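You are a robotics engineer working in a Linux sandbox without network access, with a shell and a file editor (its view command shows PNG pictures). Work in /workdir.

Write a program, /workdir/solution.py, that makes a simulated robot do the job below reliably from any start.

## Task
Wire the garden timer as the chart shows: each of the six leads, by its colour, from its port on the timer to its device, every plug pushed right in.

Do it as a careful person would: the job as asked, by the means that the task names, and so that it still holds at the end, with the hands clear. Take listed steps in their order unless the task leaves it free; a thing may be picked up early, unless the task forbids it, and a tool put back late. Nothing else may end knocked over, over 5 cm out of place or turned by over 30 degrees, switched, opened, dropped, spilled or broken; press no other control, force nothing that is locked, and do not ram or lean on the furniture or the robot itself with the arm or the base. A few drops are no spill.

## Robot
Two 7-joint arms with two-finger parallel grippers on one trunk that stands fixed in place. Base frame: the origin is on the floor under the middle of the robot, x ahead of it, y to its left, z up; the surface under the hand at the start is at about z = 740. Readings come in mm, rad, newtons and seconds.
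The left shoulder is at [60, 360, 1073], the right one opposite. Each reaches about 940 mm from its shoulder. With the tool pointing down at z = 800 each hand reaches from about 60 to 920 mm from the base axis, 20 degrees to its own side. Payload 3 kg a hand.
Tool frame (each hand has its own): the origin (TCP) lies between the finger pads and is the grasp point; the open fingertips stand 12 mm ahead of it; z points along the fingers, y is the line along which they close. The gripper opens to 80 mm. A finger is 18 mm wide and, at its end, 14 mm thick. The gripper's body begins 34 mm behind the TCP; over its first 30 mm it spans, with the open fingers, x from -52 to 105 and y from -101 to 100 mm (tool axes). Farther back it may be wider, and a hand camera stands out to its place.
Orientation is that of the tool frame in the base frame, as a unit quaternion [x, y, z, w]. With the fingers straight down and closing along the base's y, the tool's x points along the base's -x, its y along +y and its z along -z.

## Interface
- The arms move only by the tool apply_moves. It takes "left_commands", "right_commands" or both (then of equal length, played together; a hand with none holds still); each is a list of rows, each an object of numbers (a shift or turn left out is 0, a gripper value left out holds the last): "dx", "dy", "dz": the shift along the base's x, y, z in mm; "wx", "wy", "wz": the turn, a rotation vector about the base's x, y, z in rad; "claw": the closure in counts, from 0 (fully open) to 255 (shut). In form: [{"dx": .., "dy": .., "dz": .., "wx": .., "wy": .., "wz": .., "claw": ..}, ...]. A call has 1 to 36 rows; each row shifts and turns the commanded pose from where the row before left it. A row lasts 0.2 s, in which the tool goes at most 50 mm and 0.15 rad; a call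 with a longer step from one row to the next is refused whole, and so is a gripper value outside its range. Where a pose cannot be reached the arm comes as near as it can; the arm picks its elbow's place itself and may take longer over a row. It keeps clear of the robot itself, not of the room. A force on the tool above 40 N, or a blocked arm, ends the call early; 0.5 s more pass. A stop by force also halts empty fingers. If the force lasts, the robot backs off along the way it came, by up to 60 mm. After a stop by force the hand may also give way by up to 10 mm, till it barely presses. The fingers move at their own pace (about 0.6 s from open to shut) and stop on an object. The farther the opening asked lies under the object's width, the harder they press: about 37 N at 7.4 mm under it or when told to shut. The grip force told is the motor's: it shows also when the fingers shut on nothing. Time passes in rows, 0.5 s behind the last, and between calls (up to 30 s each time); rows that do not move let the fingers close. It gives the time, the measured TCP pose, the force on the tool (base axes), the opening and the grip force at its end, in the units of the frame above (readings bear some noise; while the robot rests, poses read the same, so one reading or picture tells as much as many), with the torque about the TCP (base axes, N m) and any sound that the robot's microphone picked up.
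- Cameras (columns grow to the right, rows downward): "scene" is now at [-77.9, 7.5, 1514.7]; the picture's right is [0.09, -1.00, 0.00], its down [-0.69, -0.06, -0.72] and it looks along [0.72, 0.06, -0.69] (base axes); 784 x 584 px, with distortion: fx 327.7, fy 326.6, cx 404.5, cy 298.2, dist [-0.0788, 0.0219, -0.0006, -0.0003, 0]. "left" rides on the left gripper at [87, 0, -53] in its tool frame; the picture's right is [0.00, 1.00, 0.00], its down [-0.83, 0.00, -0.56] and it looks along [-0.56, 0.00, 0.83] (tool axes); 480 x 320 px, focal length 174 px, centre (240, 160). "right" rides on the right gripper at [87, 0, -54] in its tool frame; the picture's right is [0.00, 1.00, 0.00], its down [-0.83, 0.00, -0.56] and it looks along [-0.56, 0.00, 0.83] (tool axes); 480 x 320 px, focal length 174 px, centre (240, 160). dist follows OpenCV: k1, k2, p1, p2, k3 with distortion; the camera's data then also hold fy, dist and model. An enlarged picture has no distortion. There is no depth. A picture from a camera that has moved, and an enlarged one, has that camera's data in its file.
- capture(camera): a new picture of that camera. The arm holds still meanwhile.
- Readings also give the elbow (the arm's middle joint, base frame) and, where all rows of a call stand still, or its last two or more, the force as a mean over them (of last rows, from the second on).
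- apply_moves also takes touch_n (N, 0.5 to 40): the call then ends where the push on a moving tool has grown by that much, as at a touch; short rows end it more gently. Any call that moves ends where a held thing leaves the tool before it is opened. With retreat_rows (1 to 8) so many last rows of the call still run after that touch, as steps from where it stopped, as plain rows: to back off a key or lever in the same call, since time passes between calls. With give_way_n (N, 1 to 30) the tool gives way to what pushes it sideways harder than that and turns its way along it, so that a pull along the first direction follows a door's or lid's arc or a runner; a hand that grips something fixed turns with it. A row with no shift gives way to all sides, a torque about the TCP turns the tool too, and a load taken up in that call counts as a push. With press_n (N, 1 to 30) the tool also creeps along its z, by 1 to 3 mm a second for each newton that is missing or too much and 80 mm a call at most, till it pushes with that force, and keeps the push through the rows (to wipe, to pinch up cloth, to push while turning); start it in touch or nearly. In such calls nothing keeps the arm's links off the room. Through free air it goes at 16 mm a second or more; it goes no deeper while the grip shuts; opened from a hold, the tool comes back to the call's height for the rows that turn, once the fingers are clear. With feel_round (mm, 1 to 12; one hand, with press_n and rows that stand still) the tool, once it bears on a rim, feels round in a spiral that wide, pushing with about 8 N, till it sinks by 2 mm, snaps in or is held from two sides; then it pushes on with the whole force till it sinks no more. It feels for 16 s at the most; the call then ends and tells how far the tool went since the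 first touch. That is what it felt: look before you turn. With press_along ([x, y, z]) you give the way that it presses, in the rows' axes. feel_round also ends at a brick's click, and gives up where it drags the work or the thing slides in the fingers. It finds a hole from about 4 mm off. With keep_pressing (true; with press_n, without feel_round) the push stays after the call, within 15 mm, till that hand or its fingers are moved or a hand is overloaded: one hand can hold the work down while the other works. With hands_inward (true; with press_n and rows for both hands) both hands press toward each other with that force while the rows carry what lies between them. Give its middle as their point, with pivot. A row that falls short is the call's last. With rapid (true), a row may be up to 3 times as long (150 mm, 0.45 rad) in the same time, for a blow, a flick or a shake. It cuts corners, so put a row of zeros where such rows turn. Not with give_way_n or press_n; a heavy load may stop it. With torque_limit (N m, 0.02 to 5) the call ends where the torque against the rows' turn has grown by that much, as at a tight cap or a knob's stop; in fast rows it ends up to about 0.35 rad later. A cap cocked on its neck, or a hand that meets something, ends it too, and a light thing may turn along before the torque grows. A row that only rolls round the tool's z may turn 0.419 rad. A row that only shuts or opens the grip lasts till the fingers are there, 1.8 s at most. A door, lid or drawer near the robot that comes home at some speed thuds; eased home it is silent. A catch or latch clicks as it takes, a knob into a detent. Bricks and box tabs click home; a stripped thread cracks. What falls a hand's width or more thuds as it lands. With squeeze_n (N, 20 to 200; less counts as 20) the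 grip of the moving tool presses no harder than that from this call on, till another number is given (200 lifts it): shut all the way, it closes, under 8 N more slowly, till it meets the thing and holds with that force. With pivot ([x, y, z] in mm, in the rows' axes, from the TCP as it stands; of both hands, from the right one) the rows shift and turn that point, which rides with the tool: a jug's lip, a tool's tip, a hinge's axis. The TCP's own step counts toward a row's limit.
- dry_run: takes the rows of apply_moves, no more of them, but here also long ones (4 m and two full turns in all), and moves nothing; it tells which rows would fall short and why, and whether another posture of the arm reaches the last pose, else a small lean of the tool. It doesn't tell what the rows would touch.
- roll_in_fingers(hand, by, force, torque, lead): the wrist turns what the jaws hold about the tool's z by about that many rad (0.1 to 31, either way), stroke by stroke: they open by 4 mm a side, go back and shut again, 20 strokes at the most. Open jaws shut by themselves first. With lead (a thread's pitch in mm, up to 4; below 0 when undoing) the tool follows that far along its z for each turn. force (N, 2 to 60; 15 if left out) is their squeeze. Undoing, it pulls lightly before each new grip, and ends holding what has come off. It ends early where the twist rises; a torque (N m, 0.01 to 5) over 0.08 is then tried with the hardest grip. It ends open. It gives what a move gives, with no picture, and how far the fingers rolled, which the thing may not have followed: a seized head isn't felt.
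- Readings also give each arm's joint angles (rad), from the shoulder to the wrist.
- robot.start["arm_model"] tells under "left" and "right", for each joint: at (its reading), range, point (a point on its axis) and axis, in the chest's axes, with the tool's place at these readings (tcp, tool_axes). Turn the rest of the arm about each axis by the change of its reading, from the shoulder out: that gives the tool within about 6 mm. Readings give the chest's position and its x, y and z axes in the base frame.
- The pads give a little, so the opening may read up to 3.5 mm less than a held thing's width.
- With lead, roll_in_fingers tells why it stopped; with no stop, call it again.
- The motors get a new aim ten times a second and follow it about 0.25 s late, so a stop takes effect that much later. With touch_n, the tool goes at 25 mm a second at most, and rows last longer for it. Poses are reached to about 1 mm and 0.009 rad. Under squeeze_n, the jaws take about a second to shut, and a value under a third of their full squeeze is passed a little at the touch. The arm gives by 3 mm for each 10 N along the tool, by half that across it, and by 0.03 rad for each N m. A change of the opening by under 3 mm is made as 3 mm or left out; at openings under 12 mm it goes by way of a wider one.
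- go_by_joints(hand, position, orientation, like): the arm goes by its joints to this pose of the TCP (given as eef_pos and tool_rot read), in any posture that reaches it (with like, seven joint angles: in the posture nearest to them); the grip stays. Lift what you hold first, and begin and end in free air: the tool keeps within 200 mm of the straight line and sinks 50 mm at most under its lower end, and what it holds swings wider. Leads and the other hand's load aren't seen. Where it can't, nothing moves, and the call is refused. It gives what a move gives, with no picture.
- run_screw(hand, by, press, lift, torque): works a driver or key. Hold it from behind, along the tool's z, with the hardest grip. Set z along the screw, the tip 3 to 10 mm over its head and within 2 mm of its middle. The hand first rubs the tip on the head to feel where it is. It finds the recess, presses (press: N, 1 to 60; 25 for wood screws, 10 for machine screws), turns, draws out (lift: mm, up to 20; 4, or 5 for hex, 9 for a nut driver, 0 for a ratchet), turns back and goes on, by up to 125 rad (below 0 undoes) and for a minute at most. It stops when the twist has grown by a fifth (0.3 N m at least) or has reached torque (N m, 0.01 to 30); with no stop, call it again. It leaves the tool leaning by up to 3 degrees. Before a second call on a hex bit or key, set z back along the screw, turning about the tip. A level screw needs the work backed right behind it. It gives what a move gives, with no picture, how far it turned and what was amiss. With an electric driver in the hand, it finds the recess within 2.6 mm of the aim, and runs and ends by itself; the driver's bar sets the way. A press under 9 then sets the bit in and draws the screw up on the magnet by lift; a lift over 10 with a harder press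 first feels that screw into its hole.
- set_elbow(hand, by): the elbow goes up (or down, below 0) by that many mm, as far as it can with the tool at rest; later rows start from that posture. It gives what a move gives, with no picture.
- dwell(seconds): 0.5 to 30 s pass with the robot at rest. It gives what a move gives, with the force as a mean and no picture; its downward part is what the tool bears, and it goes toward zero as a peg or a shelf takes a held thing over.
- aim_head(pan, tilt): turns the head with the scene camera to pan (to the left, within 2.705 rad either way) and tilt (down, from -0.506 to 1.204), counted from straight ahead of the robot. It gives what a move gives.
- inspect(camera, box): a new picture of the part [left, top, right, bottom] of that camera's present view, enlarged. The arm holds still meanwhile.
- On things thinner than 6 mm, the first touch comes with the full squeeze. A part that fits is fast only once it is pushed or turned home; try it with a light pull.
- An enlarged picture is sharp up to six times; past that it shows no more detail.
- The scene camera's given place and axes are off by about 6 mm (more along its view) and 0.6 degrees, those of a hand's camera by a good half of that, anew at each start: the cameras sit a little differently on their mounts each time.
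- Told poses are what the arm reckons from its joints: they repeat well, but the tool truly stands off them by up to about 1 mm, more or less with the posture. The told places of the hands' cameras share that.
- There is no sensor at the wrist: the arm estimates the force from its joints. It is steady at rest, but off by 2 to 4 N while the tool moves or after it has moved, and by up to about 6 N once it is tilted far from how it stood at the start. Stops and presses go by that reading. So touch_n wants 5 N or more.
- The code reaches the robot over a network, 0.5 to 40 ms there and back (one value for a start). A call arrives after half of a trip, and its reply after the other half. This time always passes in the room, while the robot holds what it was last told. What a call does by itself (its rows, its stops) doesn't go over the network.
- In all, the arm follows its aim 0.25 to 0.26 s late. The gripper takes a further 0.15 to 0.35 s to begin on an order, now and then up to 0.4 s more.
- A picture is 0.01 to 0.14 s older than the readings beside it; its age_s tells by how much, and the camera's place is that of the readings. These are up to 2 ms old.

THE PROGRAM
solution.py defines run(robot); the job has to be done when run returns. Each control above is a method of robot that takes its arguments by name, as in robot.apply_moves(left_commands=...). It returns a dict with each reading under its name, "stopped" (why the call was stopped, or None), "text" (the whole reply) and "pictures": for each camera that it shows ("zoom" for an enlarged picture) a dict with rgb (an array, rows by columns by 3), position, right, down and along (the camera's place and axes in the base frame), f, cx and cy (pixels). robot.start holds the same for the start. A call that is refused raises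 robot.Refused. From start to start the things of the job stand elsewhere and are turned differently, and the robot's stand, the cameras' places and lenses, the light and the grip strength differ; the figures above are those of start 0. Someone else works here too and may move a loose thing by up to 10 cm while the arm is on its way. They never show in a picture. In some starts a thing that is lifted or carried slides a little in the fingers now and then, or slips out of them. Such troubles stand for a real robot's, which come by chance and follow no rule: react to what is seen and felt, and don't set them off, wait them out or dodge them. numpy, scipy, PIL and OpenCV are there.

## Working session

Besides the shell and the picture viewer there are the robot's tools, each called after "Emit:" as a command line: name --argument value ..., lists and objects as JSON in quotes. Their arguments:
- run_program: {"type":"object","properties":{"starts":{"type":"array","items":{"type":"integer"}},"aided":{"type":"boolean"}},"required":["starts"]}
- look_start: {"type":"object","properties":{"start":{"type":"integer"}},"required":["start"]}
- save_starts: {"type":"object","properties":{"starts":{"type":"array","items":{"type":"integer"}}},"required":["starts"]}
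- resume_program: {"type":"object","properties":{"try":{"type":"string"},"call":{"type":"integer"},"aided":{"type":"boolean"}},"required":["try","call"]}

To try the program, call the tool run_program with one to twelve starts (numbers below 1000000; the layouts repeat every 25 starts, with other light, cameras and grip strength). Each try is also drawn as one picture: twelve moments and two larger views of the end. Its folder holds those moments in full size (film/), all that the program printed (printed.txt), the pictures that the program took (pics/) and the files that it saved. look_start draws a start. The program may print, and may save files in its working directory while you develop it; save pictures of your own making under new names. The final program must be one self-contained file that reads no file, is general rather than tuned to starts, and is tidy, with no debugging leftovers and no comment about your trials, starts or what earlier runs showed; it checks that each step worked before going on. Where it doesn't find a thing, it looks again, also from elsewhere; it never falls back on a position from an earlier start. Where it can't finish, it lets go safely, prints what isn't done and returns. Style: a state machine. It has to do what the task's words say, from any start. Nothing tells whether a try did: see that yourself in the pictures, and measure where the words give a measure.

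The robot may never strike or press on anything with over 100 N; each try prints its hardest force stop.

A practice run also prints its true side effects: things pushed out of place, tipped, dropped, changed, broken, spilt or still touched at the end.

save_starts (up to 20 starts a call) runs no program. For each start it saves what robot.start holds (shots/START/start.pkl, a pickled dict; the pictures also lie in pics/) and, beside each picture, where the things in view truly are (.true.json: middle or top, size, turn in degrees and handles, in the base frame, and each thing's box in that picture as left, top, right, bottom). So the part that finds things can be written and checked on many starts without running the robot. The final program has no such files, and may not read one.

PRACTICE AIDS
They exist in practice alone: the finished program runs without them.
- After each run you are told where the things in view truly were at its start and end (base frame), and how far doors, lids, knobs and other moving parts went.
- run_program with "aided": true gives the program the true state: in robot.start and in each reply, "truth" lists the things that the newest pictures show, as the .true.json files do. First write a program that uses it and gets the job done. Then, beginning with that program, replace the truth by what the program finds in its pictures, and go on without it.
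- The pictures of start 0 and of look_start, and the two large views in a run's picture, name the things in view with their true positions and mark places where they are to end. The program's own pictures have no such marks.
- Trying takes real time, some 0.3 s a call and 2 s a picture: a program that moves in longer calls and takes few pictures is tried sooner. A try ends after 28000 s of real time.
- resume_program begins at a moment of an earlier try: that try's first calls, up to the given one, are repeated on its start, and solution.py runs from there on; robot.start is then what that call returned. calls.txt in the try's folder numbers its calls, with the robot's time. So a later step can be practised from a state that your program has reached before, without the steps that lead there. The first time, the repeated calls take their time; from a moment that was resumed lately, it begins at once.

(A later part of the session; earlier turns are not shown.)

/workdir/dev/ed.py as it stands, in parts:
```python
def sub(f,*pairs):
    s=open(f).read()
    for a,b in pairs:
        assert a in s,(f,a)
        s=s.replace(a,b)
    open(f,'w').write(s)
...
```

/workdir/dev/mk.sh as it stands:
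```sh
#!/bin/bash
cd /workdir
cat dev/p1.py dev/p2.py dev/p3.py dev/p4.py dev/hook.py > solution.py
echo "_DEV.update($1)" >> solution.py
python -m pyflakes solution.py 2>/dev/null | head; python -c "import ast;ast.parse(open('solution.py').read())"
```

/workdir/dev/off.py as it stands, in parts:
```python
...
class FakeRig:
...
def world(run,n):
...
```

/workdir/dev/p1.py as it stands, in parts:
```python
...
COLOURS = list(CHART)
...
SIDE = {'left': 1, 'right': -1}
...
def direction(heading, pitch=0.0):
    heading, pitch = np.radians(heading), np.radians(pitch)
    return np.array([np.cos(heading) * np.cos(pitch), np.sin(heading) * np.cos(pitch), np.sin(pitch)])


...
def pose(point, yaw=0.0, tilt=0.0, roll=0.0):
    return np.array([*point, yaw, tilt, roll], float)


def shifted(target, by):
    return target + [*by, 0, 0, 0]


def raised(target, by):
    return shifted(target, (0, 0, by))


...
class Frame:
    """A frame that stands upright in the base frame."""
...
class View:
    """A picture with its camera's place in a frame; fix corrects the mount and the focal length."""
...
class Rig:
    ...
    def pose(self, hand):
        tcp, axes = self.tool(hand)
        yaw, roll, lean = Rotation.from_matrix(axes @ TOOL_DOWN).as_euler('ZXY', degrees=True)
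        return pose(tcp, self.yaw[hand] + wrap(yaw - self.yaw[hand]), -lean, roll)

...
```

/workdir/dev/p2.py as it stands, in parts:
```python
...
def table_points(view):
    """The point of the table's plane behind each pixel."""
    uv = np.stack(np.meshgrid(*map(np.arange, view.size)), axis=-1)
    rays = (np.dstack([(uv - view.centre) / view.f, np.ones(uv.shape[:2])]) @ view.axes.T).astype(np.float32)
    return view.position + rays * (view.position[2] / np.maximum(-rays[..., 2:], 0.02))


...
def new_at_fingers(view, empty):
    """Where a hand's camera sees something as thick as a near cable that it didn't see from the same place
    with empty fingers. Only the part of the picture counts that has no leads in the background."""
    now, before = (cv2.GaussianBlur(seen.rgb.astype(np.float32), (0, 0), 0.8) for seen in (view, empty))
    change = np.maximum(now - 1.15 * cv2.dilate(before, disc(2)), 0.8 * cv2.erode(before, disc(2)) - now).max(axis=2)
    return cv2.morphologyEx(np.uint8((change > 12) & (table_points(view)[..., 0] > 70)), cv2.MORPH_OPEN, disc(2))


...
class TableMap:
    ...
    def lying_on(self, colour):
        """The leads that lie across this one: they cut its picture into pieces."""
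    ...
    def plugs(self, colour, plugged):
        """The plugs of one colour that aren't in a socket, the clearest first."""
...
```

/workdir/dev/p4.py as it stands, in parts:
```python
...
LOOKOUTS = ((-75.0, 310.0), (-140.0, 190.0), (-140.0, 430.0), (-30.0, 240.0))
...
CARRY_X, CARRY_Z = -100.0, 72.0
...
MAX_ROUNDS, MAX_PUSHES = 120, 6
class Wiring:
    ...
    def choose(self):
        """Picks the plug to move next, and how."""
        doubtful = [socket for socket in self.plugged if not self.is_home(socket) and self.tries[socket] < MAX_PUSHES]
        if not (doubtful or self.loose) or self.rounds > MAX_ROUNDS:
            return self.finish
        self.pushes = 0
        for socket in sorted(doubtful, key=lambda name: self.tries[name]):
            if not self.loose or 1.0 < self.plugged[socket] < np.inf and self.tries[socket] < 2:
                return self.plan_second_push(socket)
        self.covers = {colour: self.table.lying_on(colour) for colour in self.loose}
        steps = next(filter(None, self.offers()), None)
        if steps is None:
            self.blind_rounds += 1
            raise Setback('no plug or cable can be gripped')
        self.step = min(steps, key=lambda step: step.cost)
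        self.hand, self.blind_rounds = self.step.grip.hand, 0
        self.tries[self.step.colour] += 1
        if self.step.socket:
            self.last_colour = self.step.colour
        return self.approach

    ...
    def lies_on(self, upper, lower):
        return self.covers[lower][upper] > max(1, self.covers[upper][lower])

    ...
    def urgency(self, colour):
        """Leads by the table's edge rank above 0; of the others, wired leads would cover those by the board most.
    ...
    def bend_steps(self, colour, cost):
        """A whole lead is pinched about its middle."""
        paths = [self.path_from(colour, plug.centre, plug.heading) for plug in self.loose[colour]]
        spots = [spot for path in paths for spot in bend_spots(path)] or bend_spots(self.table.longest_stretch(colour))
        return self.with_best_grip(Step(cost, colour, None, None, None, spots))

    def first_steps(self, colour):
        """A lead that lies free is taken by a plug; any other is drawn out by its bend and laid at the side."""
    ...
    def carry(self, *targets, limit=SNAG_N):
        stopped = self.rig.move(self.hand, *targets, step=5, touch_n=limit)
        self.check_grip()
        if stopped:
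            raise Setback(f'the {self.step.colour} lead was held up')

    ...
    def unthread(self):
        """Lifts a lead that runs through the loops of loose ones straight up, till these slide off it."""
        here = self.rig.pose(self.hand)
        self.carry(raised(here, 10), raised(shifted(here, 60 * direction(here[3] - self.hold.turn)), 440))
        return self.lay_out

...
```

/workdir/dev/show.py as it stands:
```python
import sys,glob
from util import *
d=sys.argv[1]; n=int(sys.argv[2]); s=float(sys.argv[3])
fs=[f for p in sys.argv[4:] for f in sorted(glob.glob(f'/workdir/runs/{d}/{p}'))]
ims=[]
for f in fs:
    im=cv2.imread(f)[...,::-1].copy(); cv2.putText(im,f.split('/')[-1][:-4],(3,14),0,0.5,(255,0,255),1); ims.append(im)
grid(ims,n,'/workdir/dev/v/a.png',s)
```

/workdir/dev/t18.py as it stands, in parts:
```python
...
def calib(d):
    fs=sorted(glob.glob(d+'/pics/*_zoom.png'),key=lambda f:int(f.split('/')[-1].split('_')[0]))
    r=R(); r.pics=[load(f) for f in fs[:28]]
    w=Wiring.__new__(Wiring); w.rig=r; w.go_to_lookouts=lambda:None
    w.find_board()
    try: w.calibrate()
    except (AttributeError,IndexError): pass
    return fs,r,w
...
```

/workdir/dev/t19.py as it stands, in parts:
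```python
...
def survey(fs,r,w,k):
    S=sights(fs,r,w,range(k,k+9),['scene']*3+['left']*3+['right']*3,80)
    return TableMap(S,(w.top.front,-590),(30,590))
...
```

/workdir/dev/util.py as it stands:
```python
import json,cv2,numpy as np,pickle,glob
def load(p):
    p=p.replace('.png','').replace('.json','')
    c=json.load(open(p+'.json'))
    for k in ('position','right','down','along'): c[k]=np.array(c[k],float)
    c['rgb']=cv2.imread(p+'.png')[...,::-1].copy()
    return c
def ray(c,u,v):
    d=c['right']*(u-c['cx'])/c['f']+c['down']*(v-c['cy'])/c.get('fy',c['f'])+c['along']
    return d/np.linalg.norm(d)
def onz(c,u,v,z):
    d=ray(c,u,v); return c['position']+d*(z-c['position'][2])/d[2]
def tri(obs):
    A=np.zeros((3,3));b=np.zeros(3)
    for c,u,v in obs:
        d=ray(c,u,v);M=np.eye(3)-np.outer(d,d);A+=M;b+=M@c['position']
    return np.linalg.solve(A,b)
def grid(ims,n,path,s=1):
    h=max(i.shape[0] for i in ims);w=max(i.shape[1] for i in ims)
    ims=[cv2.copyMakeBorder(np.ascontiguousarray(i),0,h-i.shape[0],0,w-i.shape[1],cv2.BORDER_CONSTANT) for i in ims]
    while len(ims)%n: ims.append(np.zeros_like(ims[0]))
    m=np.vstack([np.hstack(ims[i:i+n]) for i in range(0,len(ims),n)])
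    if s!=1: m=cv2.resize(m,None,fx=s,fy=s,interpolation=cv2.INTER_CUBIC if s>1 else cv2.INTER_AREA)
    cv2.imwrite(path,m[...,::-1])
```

View /workdir/dev/v/a.png

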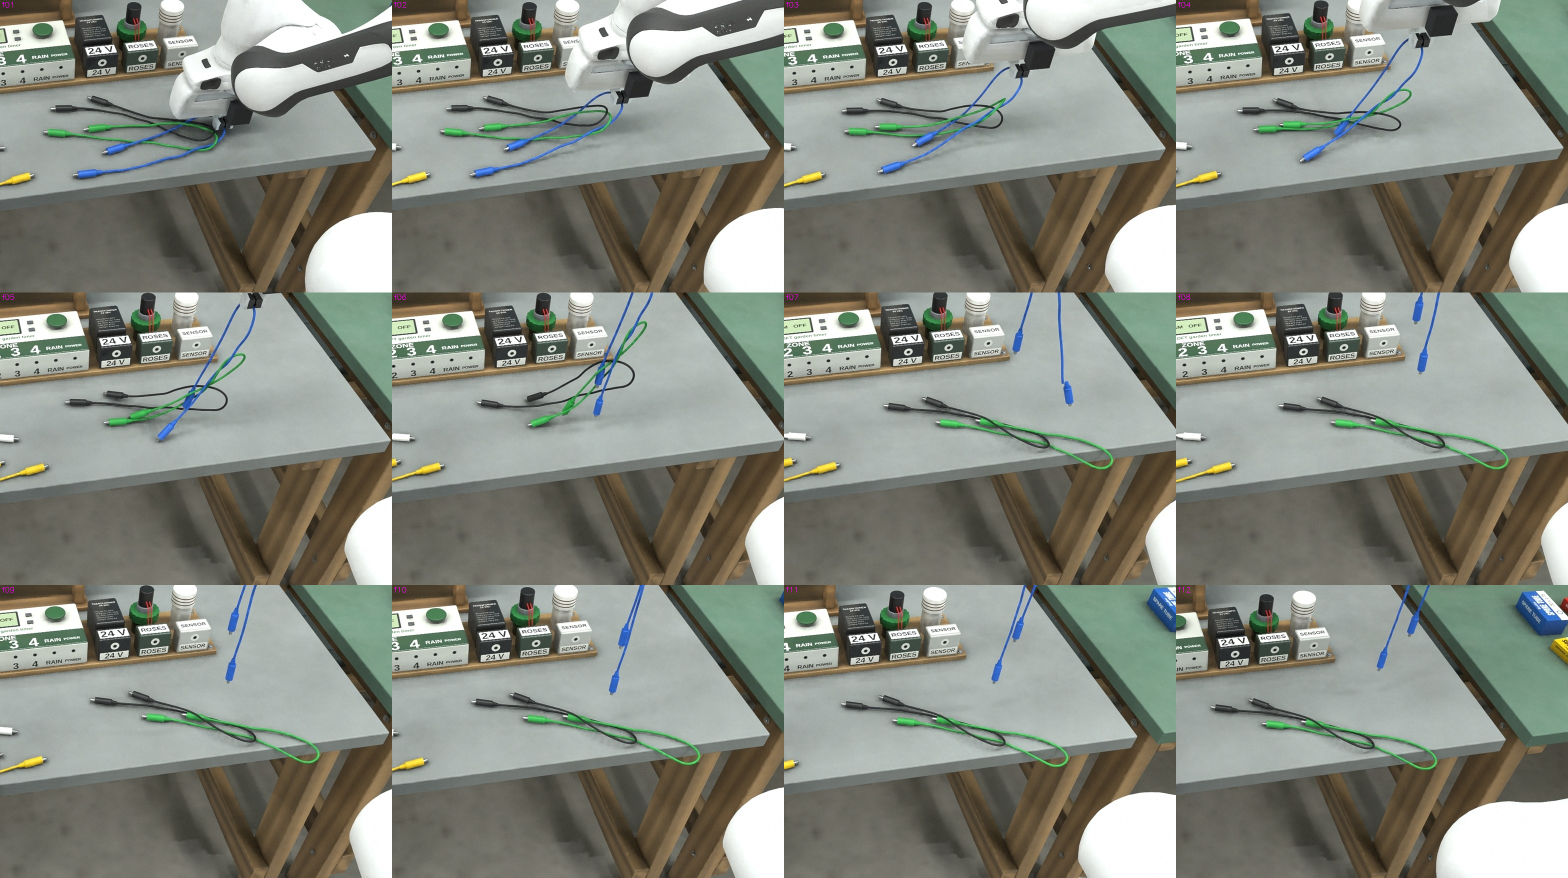

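```bash
cd /workdir/dev && cat t18.py; echo ------; cat t19.py; echo ------; cat t9.py; echo -----; cat off.py ed.py; ls ../runs | sed 's/_start/ /' | awk '{a[$1]=a[$1]" "$2} END{for(k in a) print k":"a[k]}' | sort | tail -16; nproc
```

```text
from t17 import *
import off
def calib(d):
    fs=sorted(glob.glob(d+'/pics/*_zoom.png'),key=lambda f:int(f.split('/')[-1].split('_')[0]))
    r=R(); r.pics=[load(f) for f in fs[:28]]
    w=Wiring.__new__(Wiring); w.rig=r; w.go_to_lookouts=lambda:None
    w.find_board()
    try: w.calibrate()
    except (AttributeError,IndexError): pass
    return fs,r,w
if __name__=='__main__':
    fs,r,w=calib('/workdir/runs/042_start15')
    s=pickle.load(open('/workdir/runs/040_start135/state02.pkl','rb'))
    for hand in SIDE:
        S=[]
        for k in range(303,306):
            v=r.view(hand,load(fs[k])); o,ax=s['mount'][hand]; axes=v.axes@ax.T
            S.append(Sight(v,w.top,(v.position-axes@o,axes,20)))
        c=table_points(S[0].view)[160,240]
        m=TableMap(S,c[:2]-65,c[:2]+65); print(hand,F(c),m.plug_near('white',np.array([c[0],c[1],6.])))
    grid([s.view.rgb for s in S]+[classes(s) for s in S],3,'v/a.png',0.8)
------
from t18 import *
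MOUNT=pickle.load(open('/workdir/runs/040_start135/state02.pkl','rb'))['mount']
def sights(fs,r,w,ks,cams,gap):
    S=[]
    for k,c in zip(ks,cams):
        v=r.view(c,load(fs[k]))
        if c=='scene': S.append(Sight(v,w.top))
        else:
            o,ax=MOUNT[c]; u=View(v.picture,r.frame,np.zeros(7)); axes=u.axes@ax.T
            S.append(Sight(v,w.top,(u.position-axes@o,axes,gap)))
    return S
def survey(fs,r,w,k):
    S=sights(fs,r,w,range(k,k+9),['scene']*3+['left']*3+['right']*3,80)
    return TableMap(S,(w.top.front,-590),(30,590))
if __name__=='__main__':
    fs,r,w=calib('/workdir/runs/042_start15')
    print({c:F(v*[1,1,1,1000,1000,1000,1000]) for c,v in r.fix.items()})
    T=survey(fs,r,w,294)
    print(T.plugs('white',['RAIN'])); print(T.plug_near('white',np.array([-172,13.6,6])))
    ims=[]
    for s in T.sights:
        g=plane(np.arange(-120,-230,-.5),np.arange(60,-50,-.5),6)
        im,sh=s.view.sample(g)
        if sh.all(): ims.append(np.vstack([im,s.view.sample(g,classes(s))[0]]))
    grid(ims,6,'v/a.png')
------
from off import *
for run,n in [a.split(':') for a in sys.argv[1:]]:
    w=world(run,int(n)); w.pressed={s:[-1] for s in w.plugged}; w.plugged={s:-1 for s in w.plugged}
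    t=time.time(); w.choose(); 
    print(run,n,' '.join(f'{c[:3]}{np.round(w.table.middle_of(c)).astype(int).tolist()}u{w.loose_leads_on(c)}'+''.join(f'b{s.grip.cost:.1f}' for s in w.bend_steps(c,0)) for c in sorted(w.loose,key=w.turn_of)))
    show(w.step)
-----
from util import *
import os,time,sys
exec(''.join(open(f'/workdir/dev/p{i}.py').read() for i in (1,2,3,4)))
PAL=np.array([[0,200,0],[255,230,0],[255,0,0],[0,80,255],[255,255,255],[0,0,0]])
def paint(T):
    im=np.full(T.shape+(3,),120,np.uint8)
    for lv,layer in zip(T.LEVELS,T.solid):
        for i in range(6): im[(layer>>i)&1>0]=PAL[i] if lv<8 else (PAL[i]*0.55+np.array([110,50,110])).astype(np.uint8)
    return im
class FakeRig:
    def __init__(s,fr): s.frame=fr
    shoulder=Rig.shoulder
def world(run,n):
    s=pickle.load(open(f'/workdir/runs/{run}/state{n:02d}.pkl','rb')); fr=Frame(*s['frame'])
    top=TableTop(*s['top'][:2])
    S=[Sight(View(p,fr,s['fix'][c]),top,h) for p,c,h in pickle.load(open(f'/workdir/runs/{run}/survey{n:02d}.pkl','rb'))]
    w=Wiring.__new__(Wiring); w.rig=FakeRig(fr); w.top=top; w.plugged=s['plugged']; w.failures={c:[Failure(*x) for x in s['failures'][c]] if isinstance(s['failures'],dict) else [] for c in COLOURS}
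    for k,v in s.get('more',dict(laid_out=Counter(),tries=Counter())).items(): setattr(w,k,v)
    w.rounds=n; w.__dict__.setdefault('last_colour',None); w.__dict__.setdefault('waiting',{}); w.blind_rounds=0; w.pressed={k:v if isinstance(v,list) else [v] for k,v in w.pressed.items()}
    w.table=TableMap(S,(top.front,-590),(30,590))
    w.loose={c:w.table.plugs(c,w.plugged) for c,pair in CHART.items() if not set(pair)<=set(w.plugged)}
    return w
def F(x): return np.round(np.array(x,float),1).tolist()
def show(st): print(f'  {st.colour}->{st.socket} {st.grip.hand} {st.cost:.1f}/{st.grip.cost:.1f} {"CABLE" if st.spots else "direct" if st.grip.direct else "RELAY"} {F(st.grip.pose)}')
import glob,json,re
def near(run,n):
    """the three close-ups of round n, as sights"""
    d=f'/workdir/runs/{run}/'; s=pickle.load(open(d+f'state{n:02d}.pkl','rb')); fr=Frame(*s['frame']); top=TableTop(*s['top'][:2])
    L=open(d+'log.txt').read(); L=L[L.index(f'survey R{n} '):]
    m=re.search(r'#(\d+) \S+ \S+ approach (\w+)->.*? (left|right) cost .*?\[(.*?)\]',L); c0=int(m.group(1)); hand=m.group(3); tg=np.array(eval(m.group(4)))
    ins=[int(l.split()[0]) for l in open(d+'calls.txt') if l.split()[-1]=='inspect']
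    pics=sorted(glob.glob(d+'pics/*_zoom.png'),key=lambda f:int(f.split('/')[-1].split('_')[0]))
    S=[]
    for k in [i for i,c in enumerate(ins) if c>c0][:3]:
        j=json.load(open(pics[k][:-3]+'json')); p={a:np.array(b) if isinstance(b,list) else b for a,b in j.items()}; p['rgb']=cv2.imread(pics[k])[...,::-1].copy()
        v=View(p,fr,s['fix'][hand]); off,ax=s['mount'][hand]; axes=v.axes@ax.T
        S.append(Sight(v,top,(v.position-axes@off,axes,20)))
    return S,tg,m.group(2)
def classes(s):
    im=np.full(s.view.rgb.shape,120,np.uint8)
    for i in range(6): im[((s.exact>>i)&1>0)&(s.exact!=255)]=PAL[i]
    return im
def sub(f,*pairs):
    s=open(f).read()
    for a,b in pairs:
        assert a in s,(f,a)
        s=s.replace(a,b)
    open(f,'w').write(s)
def between(f,a,b,new):
    s=open(f).read(); i=s.index(a); j=s.index(b,i) if b else len(s)
    open(f,'w').write(s[:i]+new+s[j:])
028: 10 11 8 9
029: 26 27 30 8
030: 25 28 29 31 32 34 35 36
031: 28
032: 50 51 52 53 54 55 56 57 58 59 60 61
033: 75 76 77 78 79 80 81 82 83 84 85 86
034: 80
035: 85
036: 80
037: 85
038: 80
039: 100 101 102 103 104 105 106 107 108 109 110 111
040: 125 126 127 128 129 130 131 132 133 134 135 136
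041: 135
042: 12 13 14 15 16 17 18 19 20 21 22 23
043: 1 126 21
2
```

```bash
cd /workdir/dev && cat > t20.py <<'E'
from t19 import *
def first(run):
    if os.path.exists(f'/workdir/runs/{run}/state01.pkl'): return world(run,1)
    fs,r,w0=calib('/workdir/runs/'+run)
    w=world('040_start135',1); w.rig=FakeRig(r.frame); w.top=w0.top
    w.table=survey(fs,r,w0,28); w.loose={c:w.table.plugs(c,{}) for c in COLOURS}
    return w
RUNS=[f'040_start{i}' for i in range(125,137)]+[f'042_start{i}' for i in range(12,24)]
if __name__=='__main__':
  for run in RUNS:
    w=first(run); w.covers={c:w.table.lying_on(c) for c in w.loose}
    out=[]
    for c in ('yellow','white','red','blue','green','black'):
        st=[s for s in w.first_steps(c) if s.socket]; b=w.bend_steps(c,0)
        s=min(st,key=lambda s:s.cost,default=None)
        out.append(f"{c[:3]}{'E' if w.urgency(c)>0 else ''}<{''.join(o[0 if o!='black' else -1] for o in w.loose if w.lies_on(o,c))} p{s.cost if s else 99:.0f}{'d' if s and s.grip.direct else 'r'} b{b[0].cost if b else 99:.0f}")
    print(run[4:],' | '.join(out),flush=True)
E
time python t20.py 2>&1 | tail -30
```

```text
start125 yel< p2d b2 | whiE< p99r b4 | red< p12d b2 | bluE< p1d b2 | gre< p15r b2 | bla< p17r b4
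start126 yelE< p12d b4 | whi<yr p14r b9 | red< p17r b6 | bluE<g p11d b4 | greE< p1d b5 | bla< p12d b5
start127 yelE< p1d b2 | whi< p10r b2 | red< p17r b2 | bluE< p12d b3 | gre< p11d b4 | bla< p13d b3
start128 yelE< p1d b3 | whi<r p13d b2 | red< p11d b2 | bluE< p1d b3 | gre<k p16r b2 | bla< p12d b2
start129 yelE< p11d b2 | whi< p2d b2 | red< p10d b2 | bluE< p1d b2 | gre< p2d b6 | bla<g p13d b3
start130 yelE< p1d b2 | whi<r p21d b2 | red< p13r b2 | bluE< p2d b2 | gre< p14d b2 | bla< p12d b3
start131 yelE< p1d b3 | whi< p1d b2 | red< p16r b2 | bluE< p1d b2 | gre< p1d b3 | bla<g p14d b2
start132 yelE< p11d b2 | whi< p4d b2 | red<w p17r b2 | bluE< p1d b2 | gre< p2d b2 | bla< p10d b2
start133 yelE< p4d b3 | whi< p2d b2 | red< p13d b2 | bluE< p1d b3 | gre< p2d b2 | bla< p2d b3
start134 yelE< p1d b4 | whi<y p12d b5 | red< p16r b2 | bluE< p1d b3 | gre< p2d b2 | bla< p10d b2
start135 yelE< p1d b2 | whi< p1d b2 | red< p11d b2 | bluE< p1d b2 | gre< p7r b2 | bla< p11d b99
start136 yelE< p4d b5 | whiE< p3d b2 | red< p2d b2 | bluE< p2d b4 | gre<b p12d b4 | bla< p13d b3
start12 yelE< p11d b2 | whi< p14r b2 | red< p17r b2 | bluE< p1d b2 | greE< p11d b2 | bla< p13d b2
start13 yelE< p12d b4 | whi< p12d b4 | red< p15d b4 | bluE< p12d b4 | gre< p13d b3 | bla< p17r b2
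start14 yelE< p3d b2 | whi< p1d b2 | red< p13d b2 | bluE< p1d b2 | gre< p11d b2 | bla< p3d b2
start15 yelE< p1d b2 | whi< p11d b2 | red<w p17r b5 | bluE< p1d b2 | gre< p4r b2 | bla< p11d b2
start16 yelE< p1d b3 | whi< p1d b2 | red< p11d b2 | bluE<g p12d b2 | greE< p1d b2 | bla< p12d b3
start17 yelE<w p12d b2 | whiE< p1d b2 | red< p10d b2 | bluE< p11d b2 | gre<b p11d b2 | bla< p10d b3
start18 yelE< p1d b2 | whi< p2d b2 | red< p12d b2 | blu<g p12d b4 | gre< p6r b3 | bla<b p16r b5
start19 yelE< p2d b2 | whi< p1d b2 | red< p12d b2 | bluE< p1d b3 | gre< p12d b2 | bla< p13d b4
start20 yelE< p2d b3 | whi< p12d b2 | red< p17r b2 | bluE< p2d b4 | gre< p1d b2 | bla< p11d b2
start21 yelE< p1d b2 | whi< p15r b3 | red< p17r b2 | bluE< p11d b3 | gre< p12d b5 | bla<b p14d b5
start22 yelE<w p12d b2 | whiE< p1d b3 | red< p12d b2 | bluE< p11d b2 | gre< p14d b2 | bla< p12d b2
start23 yelE< p1d b2 | whi< p1d b2 | red< p13d b2 | bluE< p2d b4 | gre< p3d b2 | bla< p2d b2
real	4m17.173s
user	3m39.118s
sys	0m1.397s
```

```bash
cd /workdir/dev && python - <<'E'
from ed import *
sub('p4.py',
("""        if not (doubtful or self.loose) or self.rounds > MAX_ROUNDS:
            return self.finish
""","""        workable = self.loose and self.blind_rounds < 2 * len(LOOKOUTS)
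        if not (doubtful or workable) or self.rounds > MAX_ROUNDS:
            return self.finish
"""),
("            if not self.loose or 1.0 < self.plugged","            if not workable or 1.0 < self.plugged"),
('''        """Lifts a lead that runs through the loops of loose ones straight up, till these slide off it."""
        here = self.rig.pose(self.hand)
        self.carry(raised(here, 10), raised(shifted(here, 60 * direction(here[3] - self.hold.turn)), 440))
''','''        """Lifts a lead that runs through the loops of loose ones till these slide off it, far from the table's edge."""
        here = self.rig.pose(self.hand)
        y = here[1] + 60 * direction(here[3] - self.hold.turn)[1]
        self.carry(raised(here, 10), pose((CARRY_X, y, 220), *here[3:]), pose((CARRY_X, y, 440), *here[3:]))
'''))
E
./mk.sh "stop=2,film=60"; grep -n "" ../runs/040_start135/log.txt | sed -n 1,22p | cut -c1-220; cat ../runs/041_start135/log.txt | cut -c1-200 | head -20
```

```text
1:#0 t2 5s find_board  
2:#4 t29 38s calibrate [776.8, 50.2, 740.0] 0.08 top TableTop(front=-250.0, half_width=597.0) 
3:#36 t30 17s survey R1 in 0  | gre(-121,-171,6 h89 0.95) gre(-136,-92,6 h90 0.90) yel(-226,87,6 h-94 1.00) yel(-189,150,6 h-90 0.93) red(-63,25,6 h-74 0.86) red(-48,96,6 h-75 0.77) blu(-169,-85,6 h92 0.95) blu(-204,-21,
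4:#46 t30 0s choose yellow->None left cost 1.9/1.9 BEND [-197.8, 361.3, 12.0, -174.3, 0.0, 0.0] cover  
5:#46 t44 10s approach yellow->None left cost 3.6/1.7 BEND [-197.8, 361.3, 12.0, -174.3, 0.0, 0.0] 
6:#52 t53 10s take [-198.0, 360.9, 12.1, -174.4, -0.0, 0.0] gap 2.4 F [1.5, 0.7, 2.4]  
7:#56 t61 19s draw_out [-200.7, 491.1, 102.9, -174.4, -0.0, 0.0] gap 2.4 F [1.3, -0.6, 1.1]  
8:#57 t94 68s lay_out [-272.2, 502.1, 30.6, -86.8, 0.0, 0.2] gap 2.4 F [1.7, 1.5, 1.6]  
9:#62 t97 8s let_go  
10:#64 t118 56s survey  !!! the yellow lead isn't seen where it was let go
11:#74 t156 30s slip_free [-272.8, 499.8, 78.6, -87.3, -0.1, -0.1] gap 79.8 F [2.1, -0.0, 0.3]  
12:#81 t172 22s survey R3 in 0  | gre(-121,-171,6 h89 0.95) gre(-136,-92,6 h90 0.90) yel(-85,200,6 h100 0.96) yel(-68,286,6 h110 0.95) red(-64,25,6 h-74 0.86) red(-48,96,6 h-75 0.82) blu(-169,-85,6 h92 0.95) blu(-204,-21
13:#91 t172 0s choose blue->None right cost 1.8/1.8 BEND [-182.3, -292.3, 12.0, 169.9, 0.0, 0.0] cover yel<red1 
14:#91 t184 10s approach blue->None right cost 3.6/1.8 BEND [-182.5, -293.8, 12.0, 169.9, 0.0, 0.0] 
15:#97 t193 10s take [-182.5, -294.3, 12.8, 169.9, 0.4, -0.2] gap 2.6 F [-1.3, 0.1, 0.0]  
16:#101 t201 16s draw_out [-192.3, -424.1, 101.9, 169.9, 0.4, -0.3] gap 2.6 F [-0.2, 0.0, -1.1]  
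17:#102 t234 75s lay_out [-273.2, -499.5, 30.5, 84.5, -0.2, -0.0] gap 2.6 F [-0.5, -1.2, 0.2]  
18:#107 t238 4s let_go  
19:#109 t257 21s survey R4 in 0  | gre(-121,-171,6 h88 0.89) gre(-136,-92,6 h90 0.89) yel(-85,200,6 h100 0.97) yel(-68,287,6 h110 0.96) red(-64,25,6 h-75 0.85) red(-48,96,6 h-75 0.82) blu(-122,-533,6 h-3 0.99) blu(-81,-4
20:#119 t257 1s choose yellow->ZONE 2 left cost 7.3/6.9 RELAY [-68.8, 283.0, 16.4, -69.8, 0.0, 12.0] plug [-67.8, 286.5, 6.0] h110 p0 s0.96 cover yel<red1 
21:#119 t266 7s approach yellow->ZONE 2 left cost 14.1/6.8 RELAY [-69.2, 281.3, 16.6, -68.7, -1.1, 12.0] plug [-68.3, 285.1, 6.1] h111 p1 s0.94 
22:#125 t275 11s take [-69.6, 281.9, 23.0, -68.7, -0.7, 11.9] gap 0.0 F [-0.4, 1.1, 9.6]  !!! the fingers stand 0.0 mm apart on the yellow leadcat: ../runs/041_start135/log.txt: No such file or directory
```

Emit:
run_program --starts '[21,13]' --aided true

```text
start 21: the program ran to its end; ended at 136 s after 109 calls; force stops 0; side effects: none; picture: runs/044_start21/film.png
truly, at the start (base frame, mm): green lead middle [616.0, -325.0, 745.0]; green plug middle [650.0, -160.0, 746.0], turned -16.0 degrees; green plug middle [650.0, -232.0, 746.0], turned 1.0 degrees; yellow lead middle [544.0, 85.0, 742.0]; yellow plug middle [558.0, -83.0, 746.0], turned -171.0 degrees; yellow plug middle [579.0, -13.0, 746.0], turned -171.0 degrees; red lead middle [673.0, 157.0, 743.0]; red plug middle [728.0, 0.0, 746.0], turned -157.0 degrees; red plug middle [736.0, 73.0, 746.0], turned 16.0 degrees; blue lead middle [583.0, -351.0, 745.0]; blue plug middle [550.0, -194.0, 746.0], turned -7.0 degrees; blue plug middle [593.0, -241.0, 746.0], turned 1.0 degrees; white lead middle [701.0, 114.0, 743.0]; white plug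 middle [636.0, -42.0, 746.0], turned -15.0 degrees; white plug middle [686.0, 14.0, 746.0], turned -28.0 degrees; black lead middle [651.0, -334.0, 744.0]
truly, at the end (base frame, mm): green lead middle [624.0, -327.0, 752.0]; green plug middle [640.0, -161.0, 746.0], turned -10.0 degrees; green plug middle [642.0, -227.0, 746.0], turned -12.0 degrees; yellow lead middle [544.0, 85.0, 742.0]; yellow plug middle [558.0, -83.0, 746.0], turned -171.0 degrees; yellow plug middle [579.0, -13.0, 746.0], turned -171.0 degrees; red lead middle [673.0, 157.0, 743.0]; red plug middle [728.0, 0.0, 746.0], turned -157.0 degrees; red plug middle [736.0, 73.0, 746.0], turned 16.0 degrees; blue lead middle [546.0, -595.0, 753.0]; blue plug middle [691.0, -574.0, 746.0], turned 66.0 degrees; blue plug middle [647.0, -635.0, 746.0], turned -77.0 degrees; white lead middle [701.0, 114.0, 743.0]; white plug middle [636.0, -42.0, 746.0], turned -15.0 degrees; white plug middle [686.0, 14.0, 746.0], turned -28.0 degrees; black lead middle [640.0, -330.0, 753.0]
Not done: yellow to HEDGE, green to LAWN, blue to BEANS, green to ZONE 1, yellow to ZONE 2, red to ZONE 3, blue to ZONE 4, white to RAIN, black to POWER, black to 24 V, red to ROSES, white to SENSOR
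rounds 2 troubles 0 t 135.7

start 13: the program ran to its end; ended at 134 s after 111 calls; force stops 0; side effects: none; picture: runs/044_start13/film.png
truly, at the start (base frame, mm): green lead middle [606.0, -263.0, 744.0]; green plug middle [659.0, -104.0, 746.0], turned 160.0 degrees; green plug middle [674.0, -180.0, 746.0], turned 152.0 degrees; yellow lead middle [564.0, 188.0, 744.0]; yellow plug middle [549.0, 20.0, 746.0], turned -179.0 degrees; yellow plug middle [571.0, 86.0, 746.0], turned 179.0 degrees; red lead middle [639.0, 210.0, 744.0]; red plug middle [726.0, 69.0, 746.0], turned 35.0 degrees; red plug middle [716.0, 137.0, 746.0], turned 37.0 degrees; blue lead middle [583.0, -249.0, 743.0]; blue plug middle [567.0, -81.0, 746.0], turned 165.0 degrees; blue plug middle [602.0, -149.0, 746.0], turned -179.0 degrees; white lead middle [615.0, 161.0, 742.0]; white plug middle [646.0, -3.0, 746.0], turned 19.0 degrees; white plug middle [660.0, 66.0, 746.0], turned -168.0 degrees; black lead middle [672.0, -254.0, 742.0]
truly, at the end (base frame, mm): green lead middle [606.0, -263.0, 744.0]; green plug middle [659.0, -104.0, 746.0], turned 160.0 degrees; green plug middle [674.0, -180.0, 746.0], turned 152.0 degrees; yellow lead middle [575.0, 477.0, 742.0]; yellow plug middle [729.0, 461.0, 746.0], turned 80.0 degrees; yellow plug middle [684.0, 454.0, 746.0], turned -109.0 degrees; red lead middle [689.0, 239.0, 742.0]; red plug middle [730.0, 78.0, 746.0], turned -166.0 degrees; red plug middle [727.0, 142.0, 746.0], turned -173.0 degrees; blue lead middle [583.0, -249.0, 743.0]; blue plug middle [567.0, -81.0, 746.0], turned 165.0 degrees; blue plug middle [602.0, -149.0, 746.0], turned -179.0 degrees; white lead middle [617.0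, 162.0, 742.0]; white plug middle [646.0, -2.0, 746.0], turned 19.0 degrees; white plug middle [660.0, 67.0, 746.0], turned 21.0 degrees; black lead middle [672.0, -254.0, 742.0]
Not done: yellow to HEDGE, green to LAWN, blue to BEANS, green to ZONE 1, yellow to ZONE 2, red to ZONE 3, blue to ZONE 4, white to RAIN, black to POWER, black to 24 V, red to ROSES, white to SENSOR
rounds 2 troubles 0 t 133.4
```

```bash
cd /workdir/dev && python show.py 044_start21 4 0.45 'f0[3-9].jpg' 'f19.jpg'; cat ../runs/044_start21/log.txt | cut -c1-200 | tail -5
```

```text
#54 t49 14s take [-159.3, -348.6, 13.7, 16.7, -0.2, -0.1] gap 2.4 F [-1.9, 0.1, 0.2]  
#58 t74 101s unthread [-99.4, -291.1, 440.3, 16.7, -0.2, -0.1] gap 2.4 F [-0.3, 1.1, -1.9]  
#76 t110 85s lay_out [-273.7, -502.1, 27.6, -90.3, -0.0, 0.0] gap 2.4 F [0.5, -0.1, 0.6]  
#96 t113 4s let_go  
#98 t136 24s survey R2 in 0  | gre(-137,-61,6 h80 0.97) gre(-136,-127,6 h73 0.66) yel(-198,87,6 h-80 0.97) yel(-219,17,6 h-80 0.94) red(-41,173,6 h-71 0.89) red(-49,100,6 h-67 0.88) blu(-86,-474,6 h-2
```

View /workdir/dev/v/a.png

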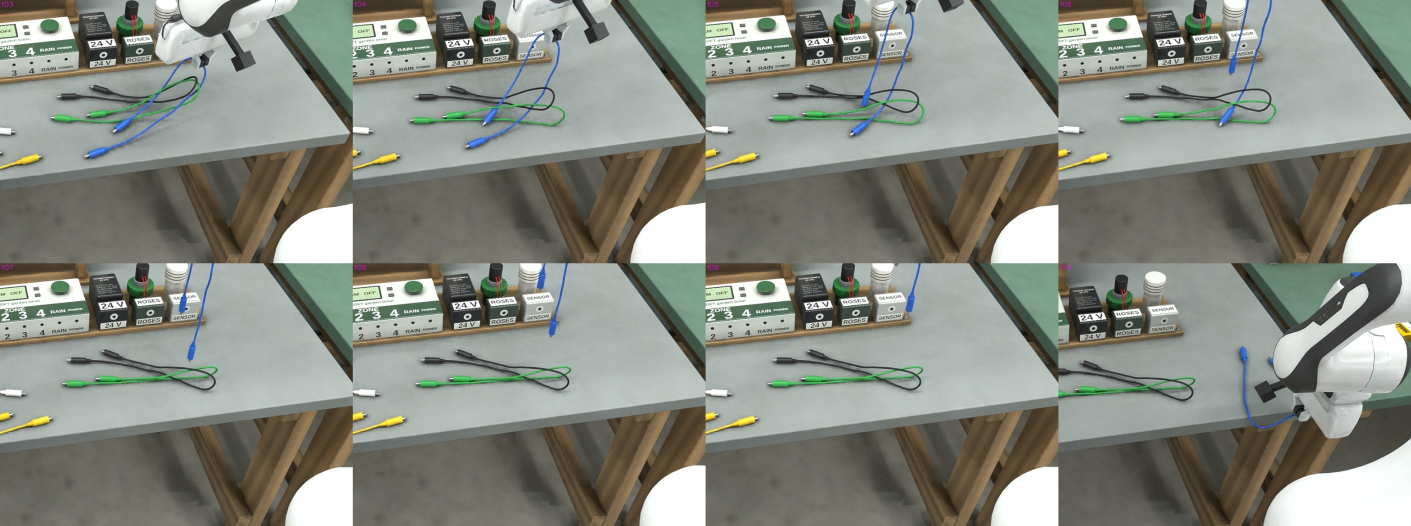

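```bash
cd /workdir && sed -n 36,40p runs/040_start135/calls.txt; sed -n 62,68p runs/040_start135/calls.txt; cat > solution.py <<'E'
import pickle
def run(robot):
    pickle.dump({h:robot.capture(camera=h)['pictures'][h] for h in('left','right')},open('both.pkl','wb'))
E
grep -n "green\|blue" runs/042_start21/printed.txt | head -20; awk '{print $NF}' runs/042_start21/calls.txt | uniq -c | awk '{n+=$1; printf "%s%s ", n, substr($2,1,1)}' | cut -c1-900
```

```text
36 29.2 s inspect
37 30.4 s apply_moves
38 30.4 s inspect
39 30.5 s inspect
40 30.6 s inspect
62 93.5 s apply_moves
63 95.0 s apply_moves
64 96.7 s apply_moves
65 117.5 s apply_moves
66 117.5 s inspect
67 117.6 s inspect
68 117.7 s inspect
1:lay_out: the green lead was held up
2:approach: the green plug isn't seen where it was
3:survey: the green lead isn't seen where it was let go
4:survey: the green lead isn't seen where it was let go
5:survey: the green lead isn't seen where it was let go
99:Not done: green to LAWN, green to ZONE 1, blue to ZONE 4
1a 4i 5a 9i 10a 14i 15a 19i 20a 24i 25a 29i 30a 31g 36i 37a 46i 47a 48i 49a 50i 51a 52i 65a 74i 75a 76i 77a 78i 79a 80i 93a 102i 103a 104i 105a 106i 107a 108i 112a 113i 124a 125i 136a 146i 147a 148i 149a 150i 151a 152i 156a 157i 172a 173i 184a 195i 196a 197i 198a 199i 200a 201i 214a 225i 226a 227i 228a 229i 230a 231i 244a 255i 256a 257i 258a 259i 260a 261i 274a 285i 286a 287i 288a 289i 290a 291i 302a 313i 314a 315i 316a 317i 318a 319i 323a 324i 335a 336i 347a 358i 359a 360i 361a 362i 363a 364i 375a 386i 387a 388i 389a 390i 391a 392i 396a 397i 412a 413i 424a 436i 437a 438i 439a 440i 441a 442i 455a 467i 468a 469i 470a 471i 472a 473i 477a 478i 489a 490i 500a 513i 514a 515i 516a 517i 518a 519i 523a 524i 539a 540i 551a 564i 565a 566i 567a 568i 569a 570i 584a 597i 598a 599i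 600a 601i 602a 603i 606a 619i 626a 639i 646a 659i 666a 679i 680a 681i 682a 683i 684a 685i 689a 690i 702a 703i 714a 727i 7
```

Emit:
resume_program --try "040_start135" --call 37

```text
start 135: the program ran to its end; ended at 30 s after 2 calls; force stops 0; side effects: none; picture: runs/045_start135/film.png
truly, at the start (base frame, mm): green lead middle [641.0, -215.0, 742.0]; green plug middle [641.0, -42.0, 746.0], turned 173.0 degrees; green plug middle [656.0, -121.0, 746.0], turned 177.0 degrees; yellow lead middle [574.0, 302.0, 742.0]; yellow plug middle [550.0, 136.0, 746.0], turned 177.0 degrees; yellow plug middle [586.0, 199.0, 746.0], turned -180.0 degrees; red lead middle [684.0, 240.0, 742.0]; red plug middle [713.0, 74.0, 746.0], turned -167.0 degrees; red plug middle [728.0, 146.0, 746.0], turned 23.0 degrees; blue lead middle [594.0, -138.0, 742.0]; blue plug middle [573.0, 28.0, 746.0], turned 44.0 degrees; blue plug middle [608.0, -36.0, 746.0], turned 128.0 degrees; white lead middle [630.0, 208.0, 742.0]; white plug middle [648.0, 41.0, 746.0], turned 148.0 degrees; white plug middle [668.0, 112.0, 746.0], turned -173.0 degrees; black lead middle [737.0, -175.0, 748.0]
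truly, at the end (base frame, mm): green lead middle [641.0, -215.0, 742.0]; green plug middle [641.0, -42.0, 746.0], turned 173.0 degrees; green plug middle [656.0, -121.0, 746.0], turned 177.0 degrees; yellow lead middle [574.0, 302.0, 742.0]; yellow plug middle [550.0, 136.0, 746.0], turned 177.0 degrees; yellow plug middle [586.0, 199.0, 746.0], turned -180.0 degrees; red lead middle [684.0, 240.0, 742.0]; red plug middle [713.0, 74.0, 746.0], turned -167.0 degrees; red plug middle [728.0, 146.0, 746.0], turned 23.0 degrees; blue lead middle [594.0, -138.0, 742.0]; blue plug middle [573.0, 28.0, 746.0], turned 44.0 degrees; blue plug middle [608.0, -36.0, 746.0], turned 128.0 degrees; white lead middle [630.0, 208.0, 742.0]; white plug middle [648.0, 41.0, 746.0], turned 148.0 degrees; white plug middle [668.0, 112.0, 746.0], turned -173.0 degrees; black lead middle [737.0, -175.0, 748.0]
```

Emit:
resume_program --try "040_start135" --call 65

```text
start 135: the program ran to its end; ended at 118 s after 2 calls; force stops 0; side effects: st yellow lead is still touched; picture: runs/046_start135/film.png
truly, at the start (base frame, mm): green lead middle [641.0, -215.0, 742.0]; green plug middle [641.0, -42.0, 746.0], turned 173.0 degrees; green plug middle [656.0, -121.0, 746.0], turned 177.0 degrees; yellow lead middle [574.0, 302.0, 742.0]; yellow plug middle [550.0, 136.0, 746.0], turned 177.0 degrees; yellow plug middle [586.0, 199.0, 746.0], turned -180.0 degrees; red lead middle [684.0, 240.0, 742.0]; red plug middle [713.0, 74.0, 746.0], turned -167.0 degrees; red plug middle [728.0, 146.0, 746.0], turned 23.0 degrees; blue lead middle [594.0, -138.0, 742.0]; blue plug middle [573.0, 28.0, 746.0], turned 44.0 degrees; blue plug middle [608.0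, -36.0, 746.0], turned 128.0 degrees; white lead middle [630.0, 208.0, 742.0]; white plug middle [648.0, 41.0, 746.0], turned 148.0 degrees; white plug middle [668.0, 112.0, 746.0], turned -173.0 degrees; black lead middle [737.0, -175.0, 748.0]
truly, at the end (base frame, mm): green lead middle [641.0, -215.0, 742.0]; green plug middle [641.0, -42.0, 746.0], turned 173.0 degrees; green plug middle [656.0, -121.0, 746.0], turned 177.0 degrees; yellow lead middle [693.0, 281.0, 923.0]; yellow plug middle [689.0, 332.0, 764.0], turned 170.0 degrees; yellow plug middle [674.0, 260.0, 816.0], turned -173.0 degrees; red lead middle [684.0, 240.0, 742.0]; red plug middle [713.0, 74.0, 746.0], turned -168.0 degrees; red plug middle [728.0, 146.0, 746.0], turned 28.0 degrees; blue lead middle [594.0, -138.0, 742.0]; blue plug middle [573.0, 28.0, 746.0], turned 44.0 degrees; blue plug middle [608.0, -36.0, 746.0], turned 128.0 degrees; white lead middle [631.0, 209.0, 742.0]; white plug middle [648.0, 41.0, 746.0], turned 173.0 degrees; white plug middle [668.0, 112.0, 746.0], turned -172.0 degrees; black lead middle [737.0, -175.0, 748.0]
```

Emit:
resume_program --try "042_start21" --call 37

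```text
start 21: the program ran to its end; ended at 32 s after 2 calls; force stops 0; side effects: none; picture: runs/047_start21/film.png
truly, at the start (base frame, mm): green lead middle [616.0, -325.0, 745.0]; green plug middle [650.0, -160.0, 746.0], turned -16.0 degrees; green plug middle [650.0, -232.0, 746.0], turned 1.0 degrees; yellow lead middle [544.0, 85.0, 742.0]; yellow plug middle [558.0, -83.0, 746.0], turned -171.0 degrees; yellow plug middle [579.0, -13.0, 746.0], turned -171.0 degrees; red lead middle [673.0, 157.0, 743.0]; red plug middle [728.0, 0.0, 746.0], turned -157.0 degrees; red plug middle [736.0, 73.0, 746.0], turned 16.0 degrees; blue lead middle [583.0, -351.0, 745.0]; blue plug middle [550.0, -194.0, 746.0], turned -7.0 degrees; blue plug middle [593.0, -241.0, 746.0], turned 1.0 degrees; white lead middle [701.0, 114.0, 743.0]; white plug middle [636.0, -42.0, 746.0], turned -15.0 degrees; white plug middle [686.0, 14.0, 746.0], turned -28.0 degrees; black lead middle [651.0, -334.0, 744.0]
truly, at the end (base frame, mm): green lead middle [616.0, -325.0, 745.0]; green plug middle [650.0, -160.0, 746.0], turned -16.0 degrees; green plug middle [650.0, -232.0, 746.0], turned 1.0 degrees; yellow lead middle [544.0, 85.0, 742.0]; yellow plug middle [558.0, -83.0, 746.0], turned -171.0 degrees; yellow plug middle [579.0, -13.0, 746.0], turned -171.0 degrees; red lead middle [673.0, 157.0, 743.0]; red plug middle [728.0, 0.0, 746.0], turned -157.0 degrees; red plug middle [736.0, 73.0, 746.0], turned 16.0 degrees; blue lead middle [583.0, -351.0, 745.0]; blue plug middle [550.0, -194.0, 746.0], turned -7.0 degrees; blue plug middle [593.0, -241.0, 746.0], turned 1.0 degrees; white lead middle [701.0, 114.0, 743.0]; white plug middle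 [636.0, -42.0, 746.0], turned -15.0 degrees; white plug middle [686.0, 14.0, 746.0], turned -28.0 degrees; black lead middle [651.0, -334.0, 744.0]
```

Emit:
resume_program --try "042_start21" --call 584

```text
start 21: the program ran to its end; ended at 1276 s after 2 calls; force stops 0; side effects: st green lead is still touched; picture: runs/048_start21/film.png
truly, at the start (base frame, mm): green lead middle [616.0, -325.0, 745.0]; green plug middle [650.0, -160.0, 746.0], turned -16.0 degrees; green plug middle [650.0, -232.0, 746.0], turned 1.0 degrees; yellow lead middle [544.0, 85.0, 742.0]; yellow plug middle [558.0, -83.0, 746.0], turned -171.0 degrees; yellow plug middle [579.0, -13.0, 746.0], turned -171.0 degrees; red lead middle [673.0, 157.0, 743.0]; red plug middle [728.0, 0.0, 746.0], turned -157.0 degrees; red plug middle [736.0, 73.0, 746.0], turned 16.0 degrees; blue lead middle [583.0, -351.0, 745.0]; blue plug middle [550.0, -194.0, 746.0], turned -7.0 degrees; blue plug middle [593.0, -241.0, 746.0], turned 1.0 degrees; white lead middle [701.0, 114.0, 743.0]; white plug middle [636.0, -42.0, 746.0], turned -15.0 degrees; white plug middle [686.0, 14.0, 746.0], turned -28.0 degrees; black lead middle [651.0, -334.0, 744.0]
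truly, at the end (base frame, mm): green lead middle [695.0, -219.0, 934.0]; green plug middle [680.0, -213.0, 858.0], turned 35.0 degrees; green plug middle [687.0, -181.0, 784.0], turned -83.0 degrees; yellow lead middle [648.0, 79.0, 764.0]; yellow plug middle [762.0, 225.0, 787.0], turned -58.0 degrees; yellow plug middle [761.0, -47.0, 787.0], turned 85.0 degrees; red lead middle [554.0, 385.0, 753.0]; red plug middle [697.0, 377.0, 746.0], turned 113.0 degrees; red plug middle [653.0, 430.0, 746.0], turned 90.0 degrees; blue lead middle [701.0, -84.0, 849.0]; blue plug middle [761.0, 68.0, 787.0], turned -90.0 degrees; blue plug middle [761.0, -118.0, 788.0], turned 96.0 degrees; white lead middle [648.0, 233.0, 744.0]; white plug middle [649.0, 67.0, 746.0], turned -170.0 degrees; white plug middle [661.0, 132.0, 746.0], turned -8.0 degrees; black lead middle [644.0, -254.0, 771.0]
```

```bash
cd /workdir/dev && cat > t21.py <<'E'
from off import *
ims=[]
for st,a,b in(('040_start135','045_start135','046_start135'),('044_start21','047_start21','048_start21')):
    s=pickle.load(open(f'/workdir/runs/{st}/state01.pkl','rb')); fr=Frame(*s['frame'])
    A,B=(pickle.load(open(f'/workdir/runs/{x}/both.pkl','rb')) for x in(a,b))
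    for h in SIDE:
        m=new_at_fingers(View(B[h],fr,s['fix'][h]),View(A[h],fr,s['fix'][h])); print(st,h,m.sum())
        im=B[h]['rgb'].copy(); im[m>0]=(255,0,255); im[np.abs(table_points(View(B[h],fr,s['fix'][h]))[...,0]-70)<2]=(0,255,255); ims.append(im)
grid(ims,2,'v/a.png')
E
python t21.py
```

```text
040_start135 left 1554
040_start135 right 0
044_start21 left 0
044_start21 right 759
```

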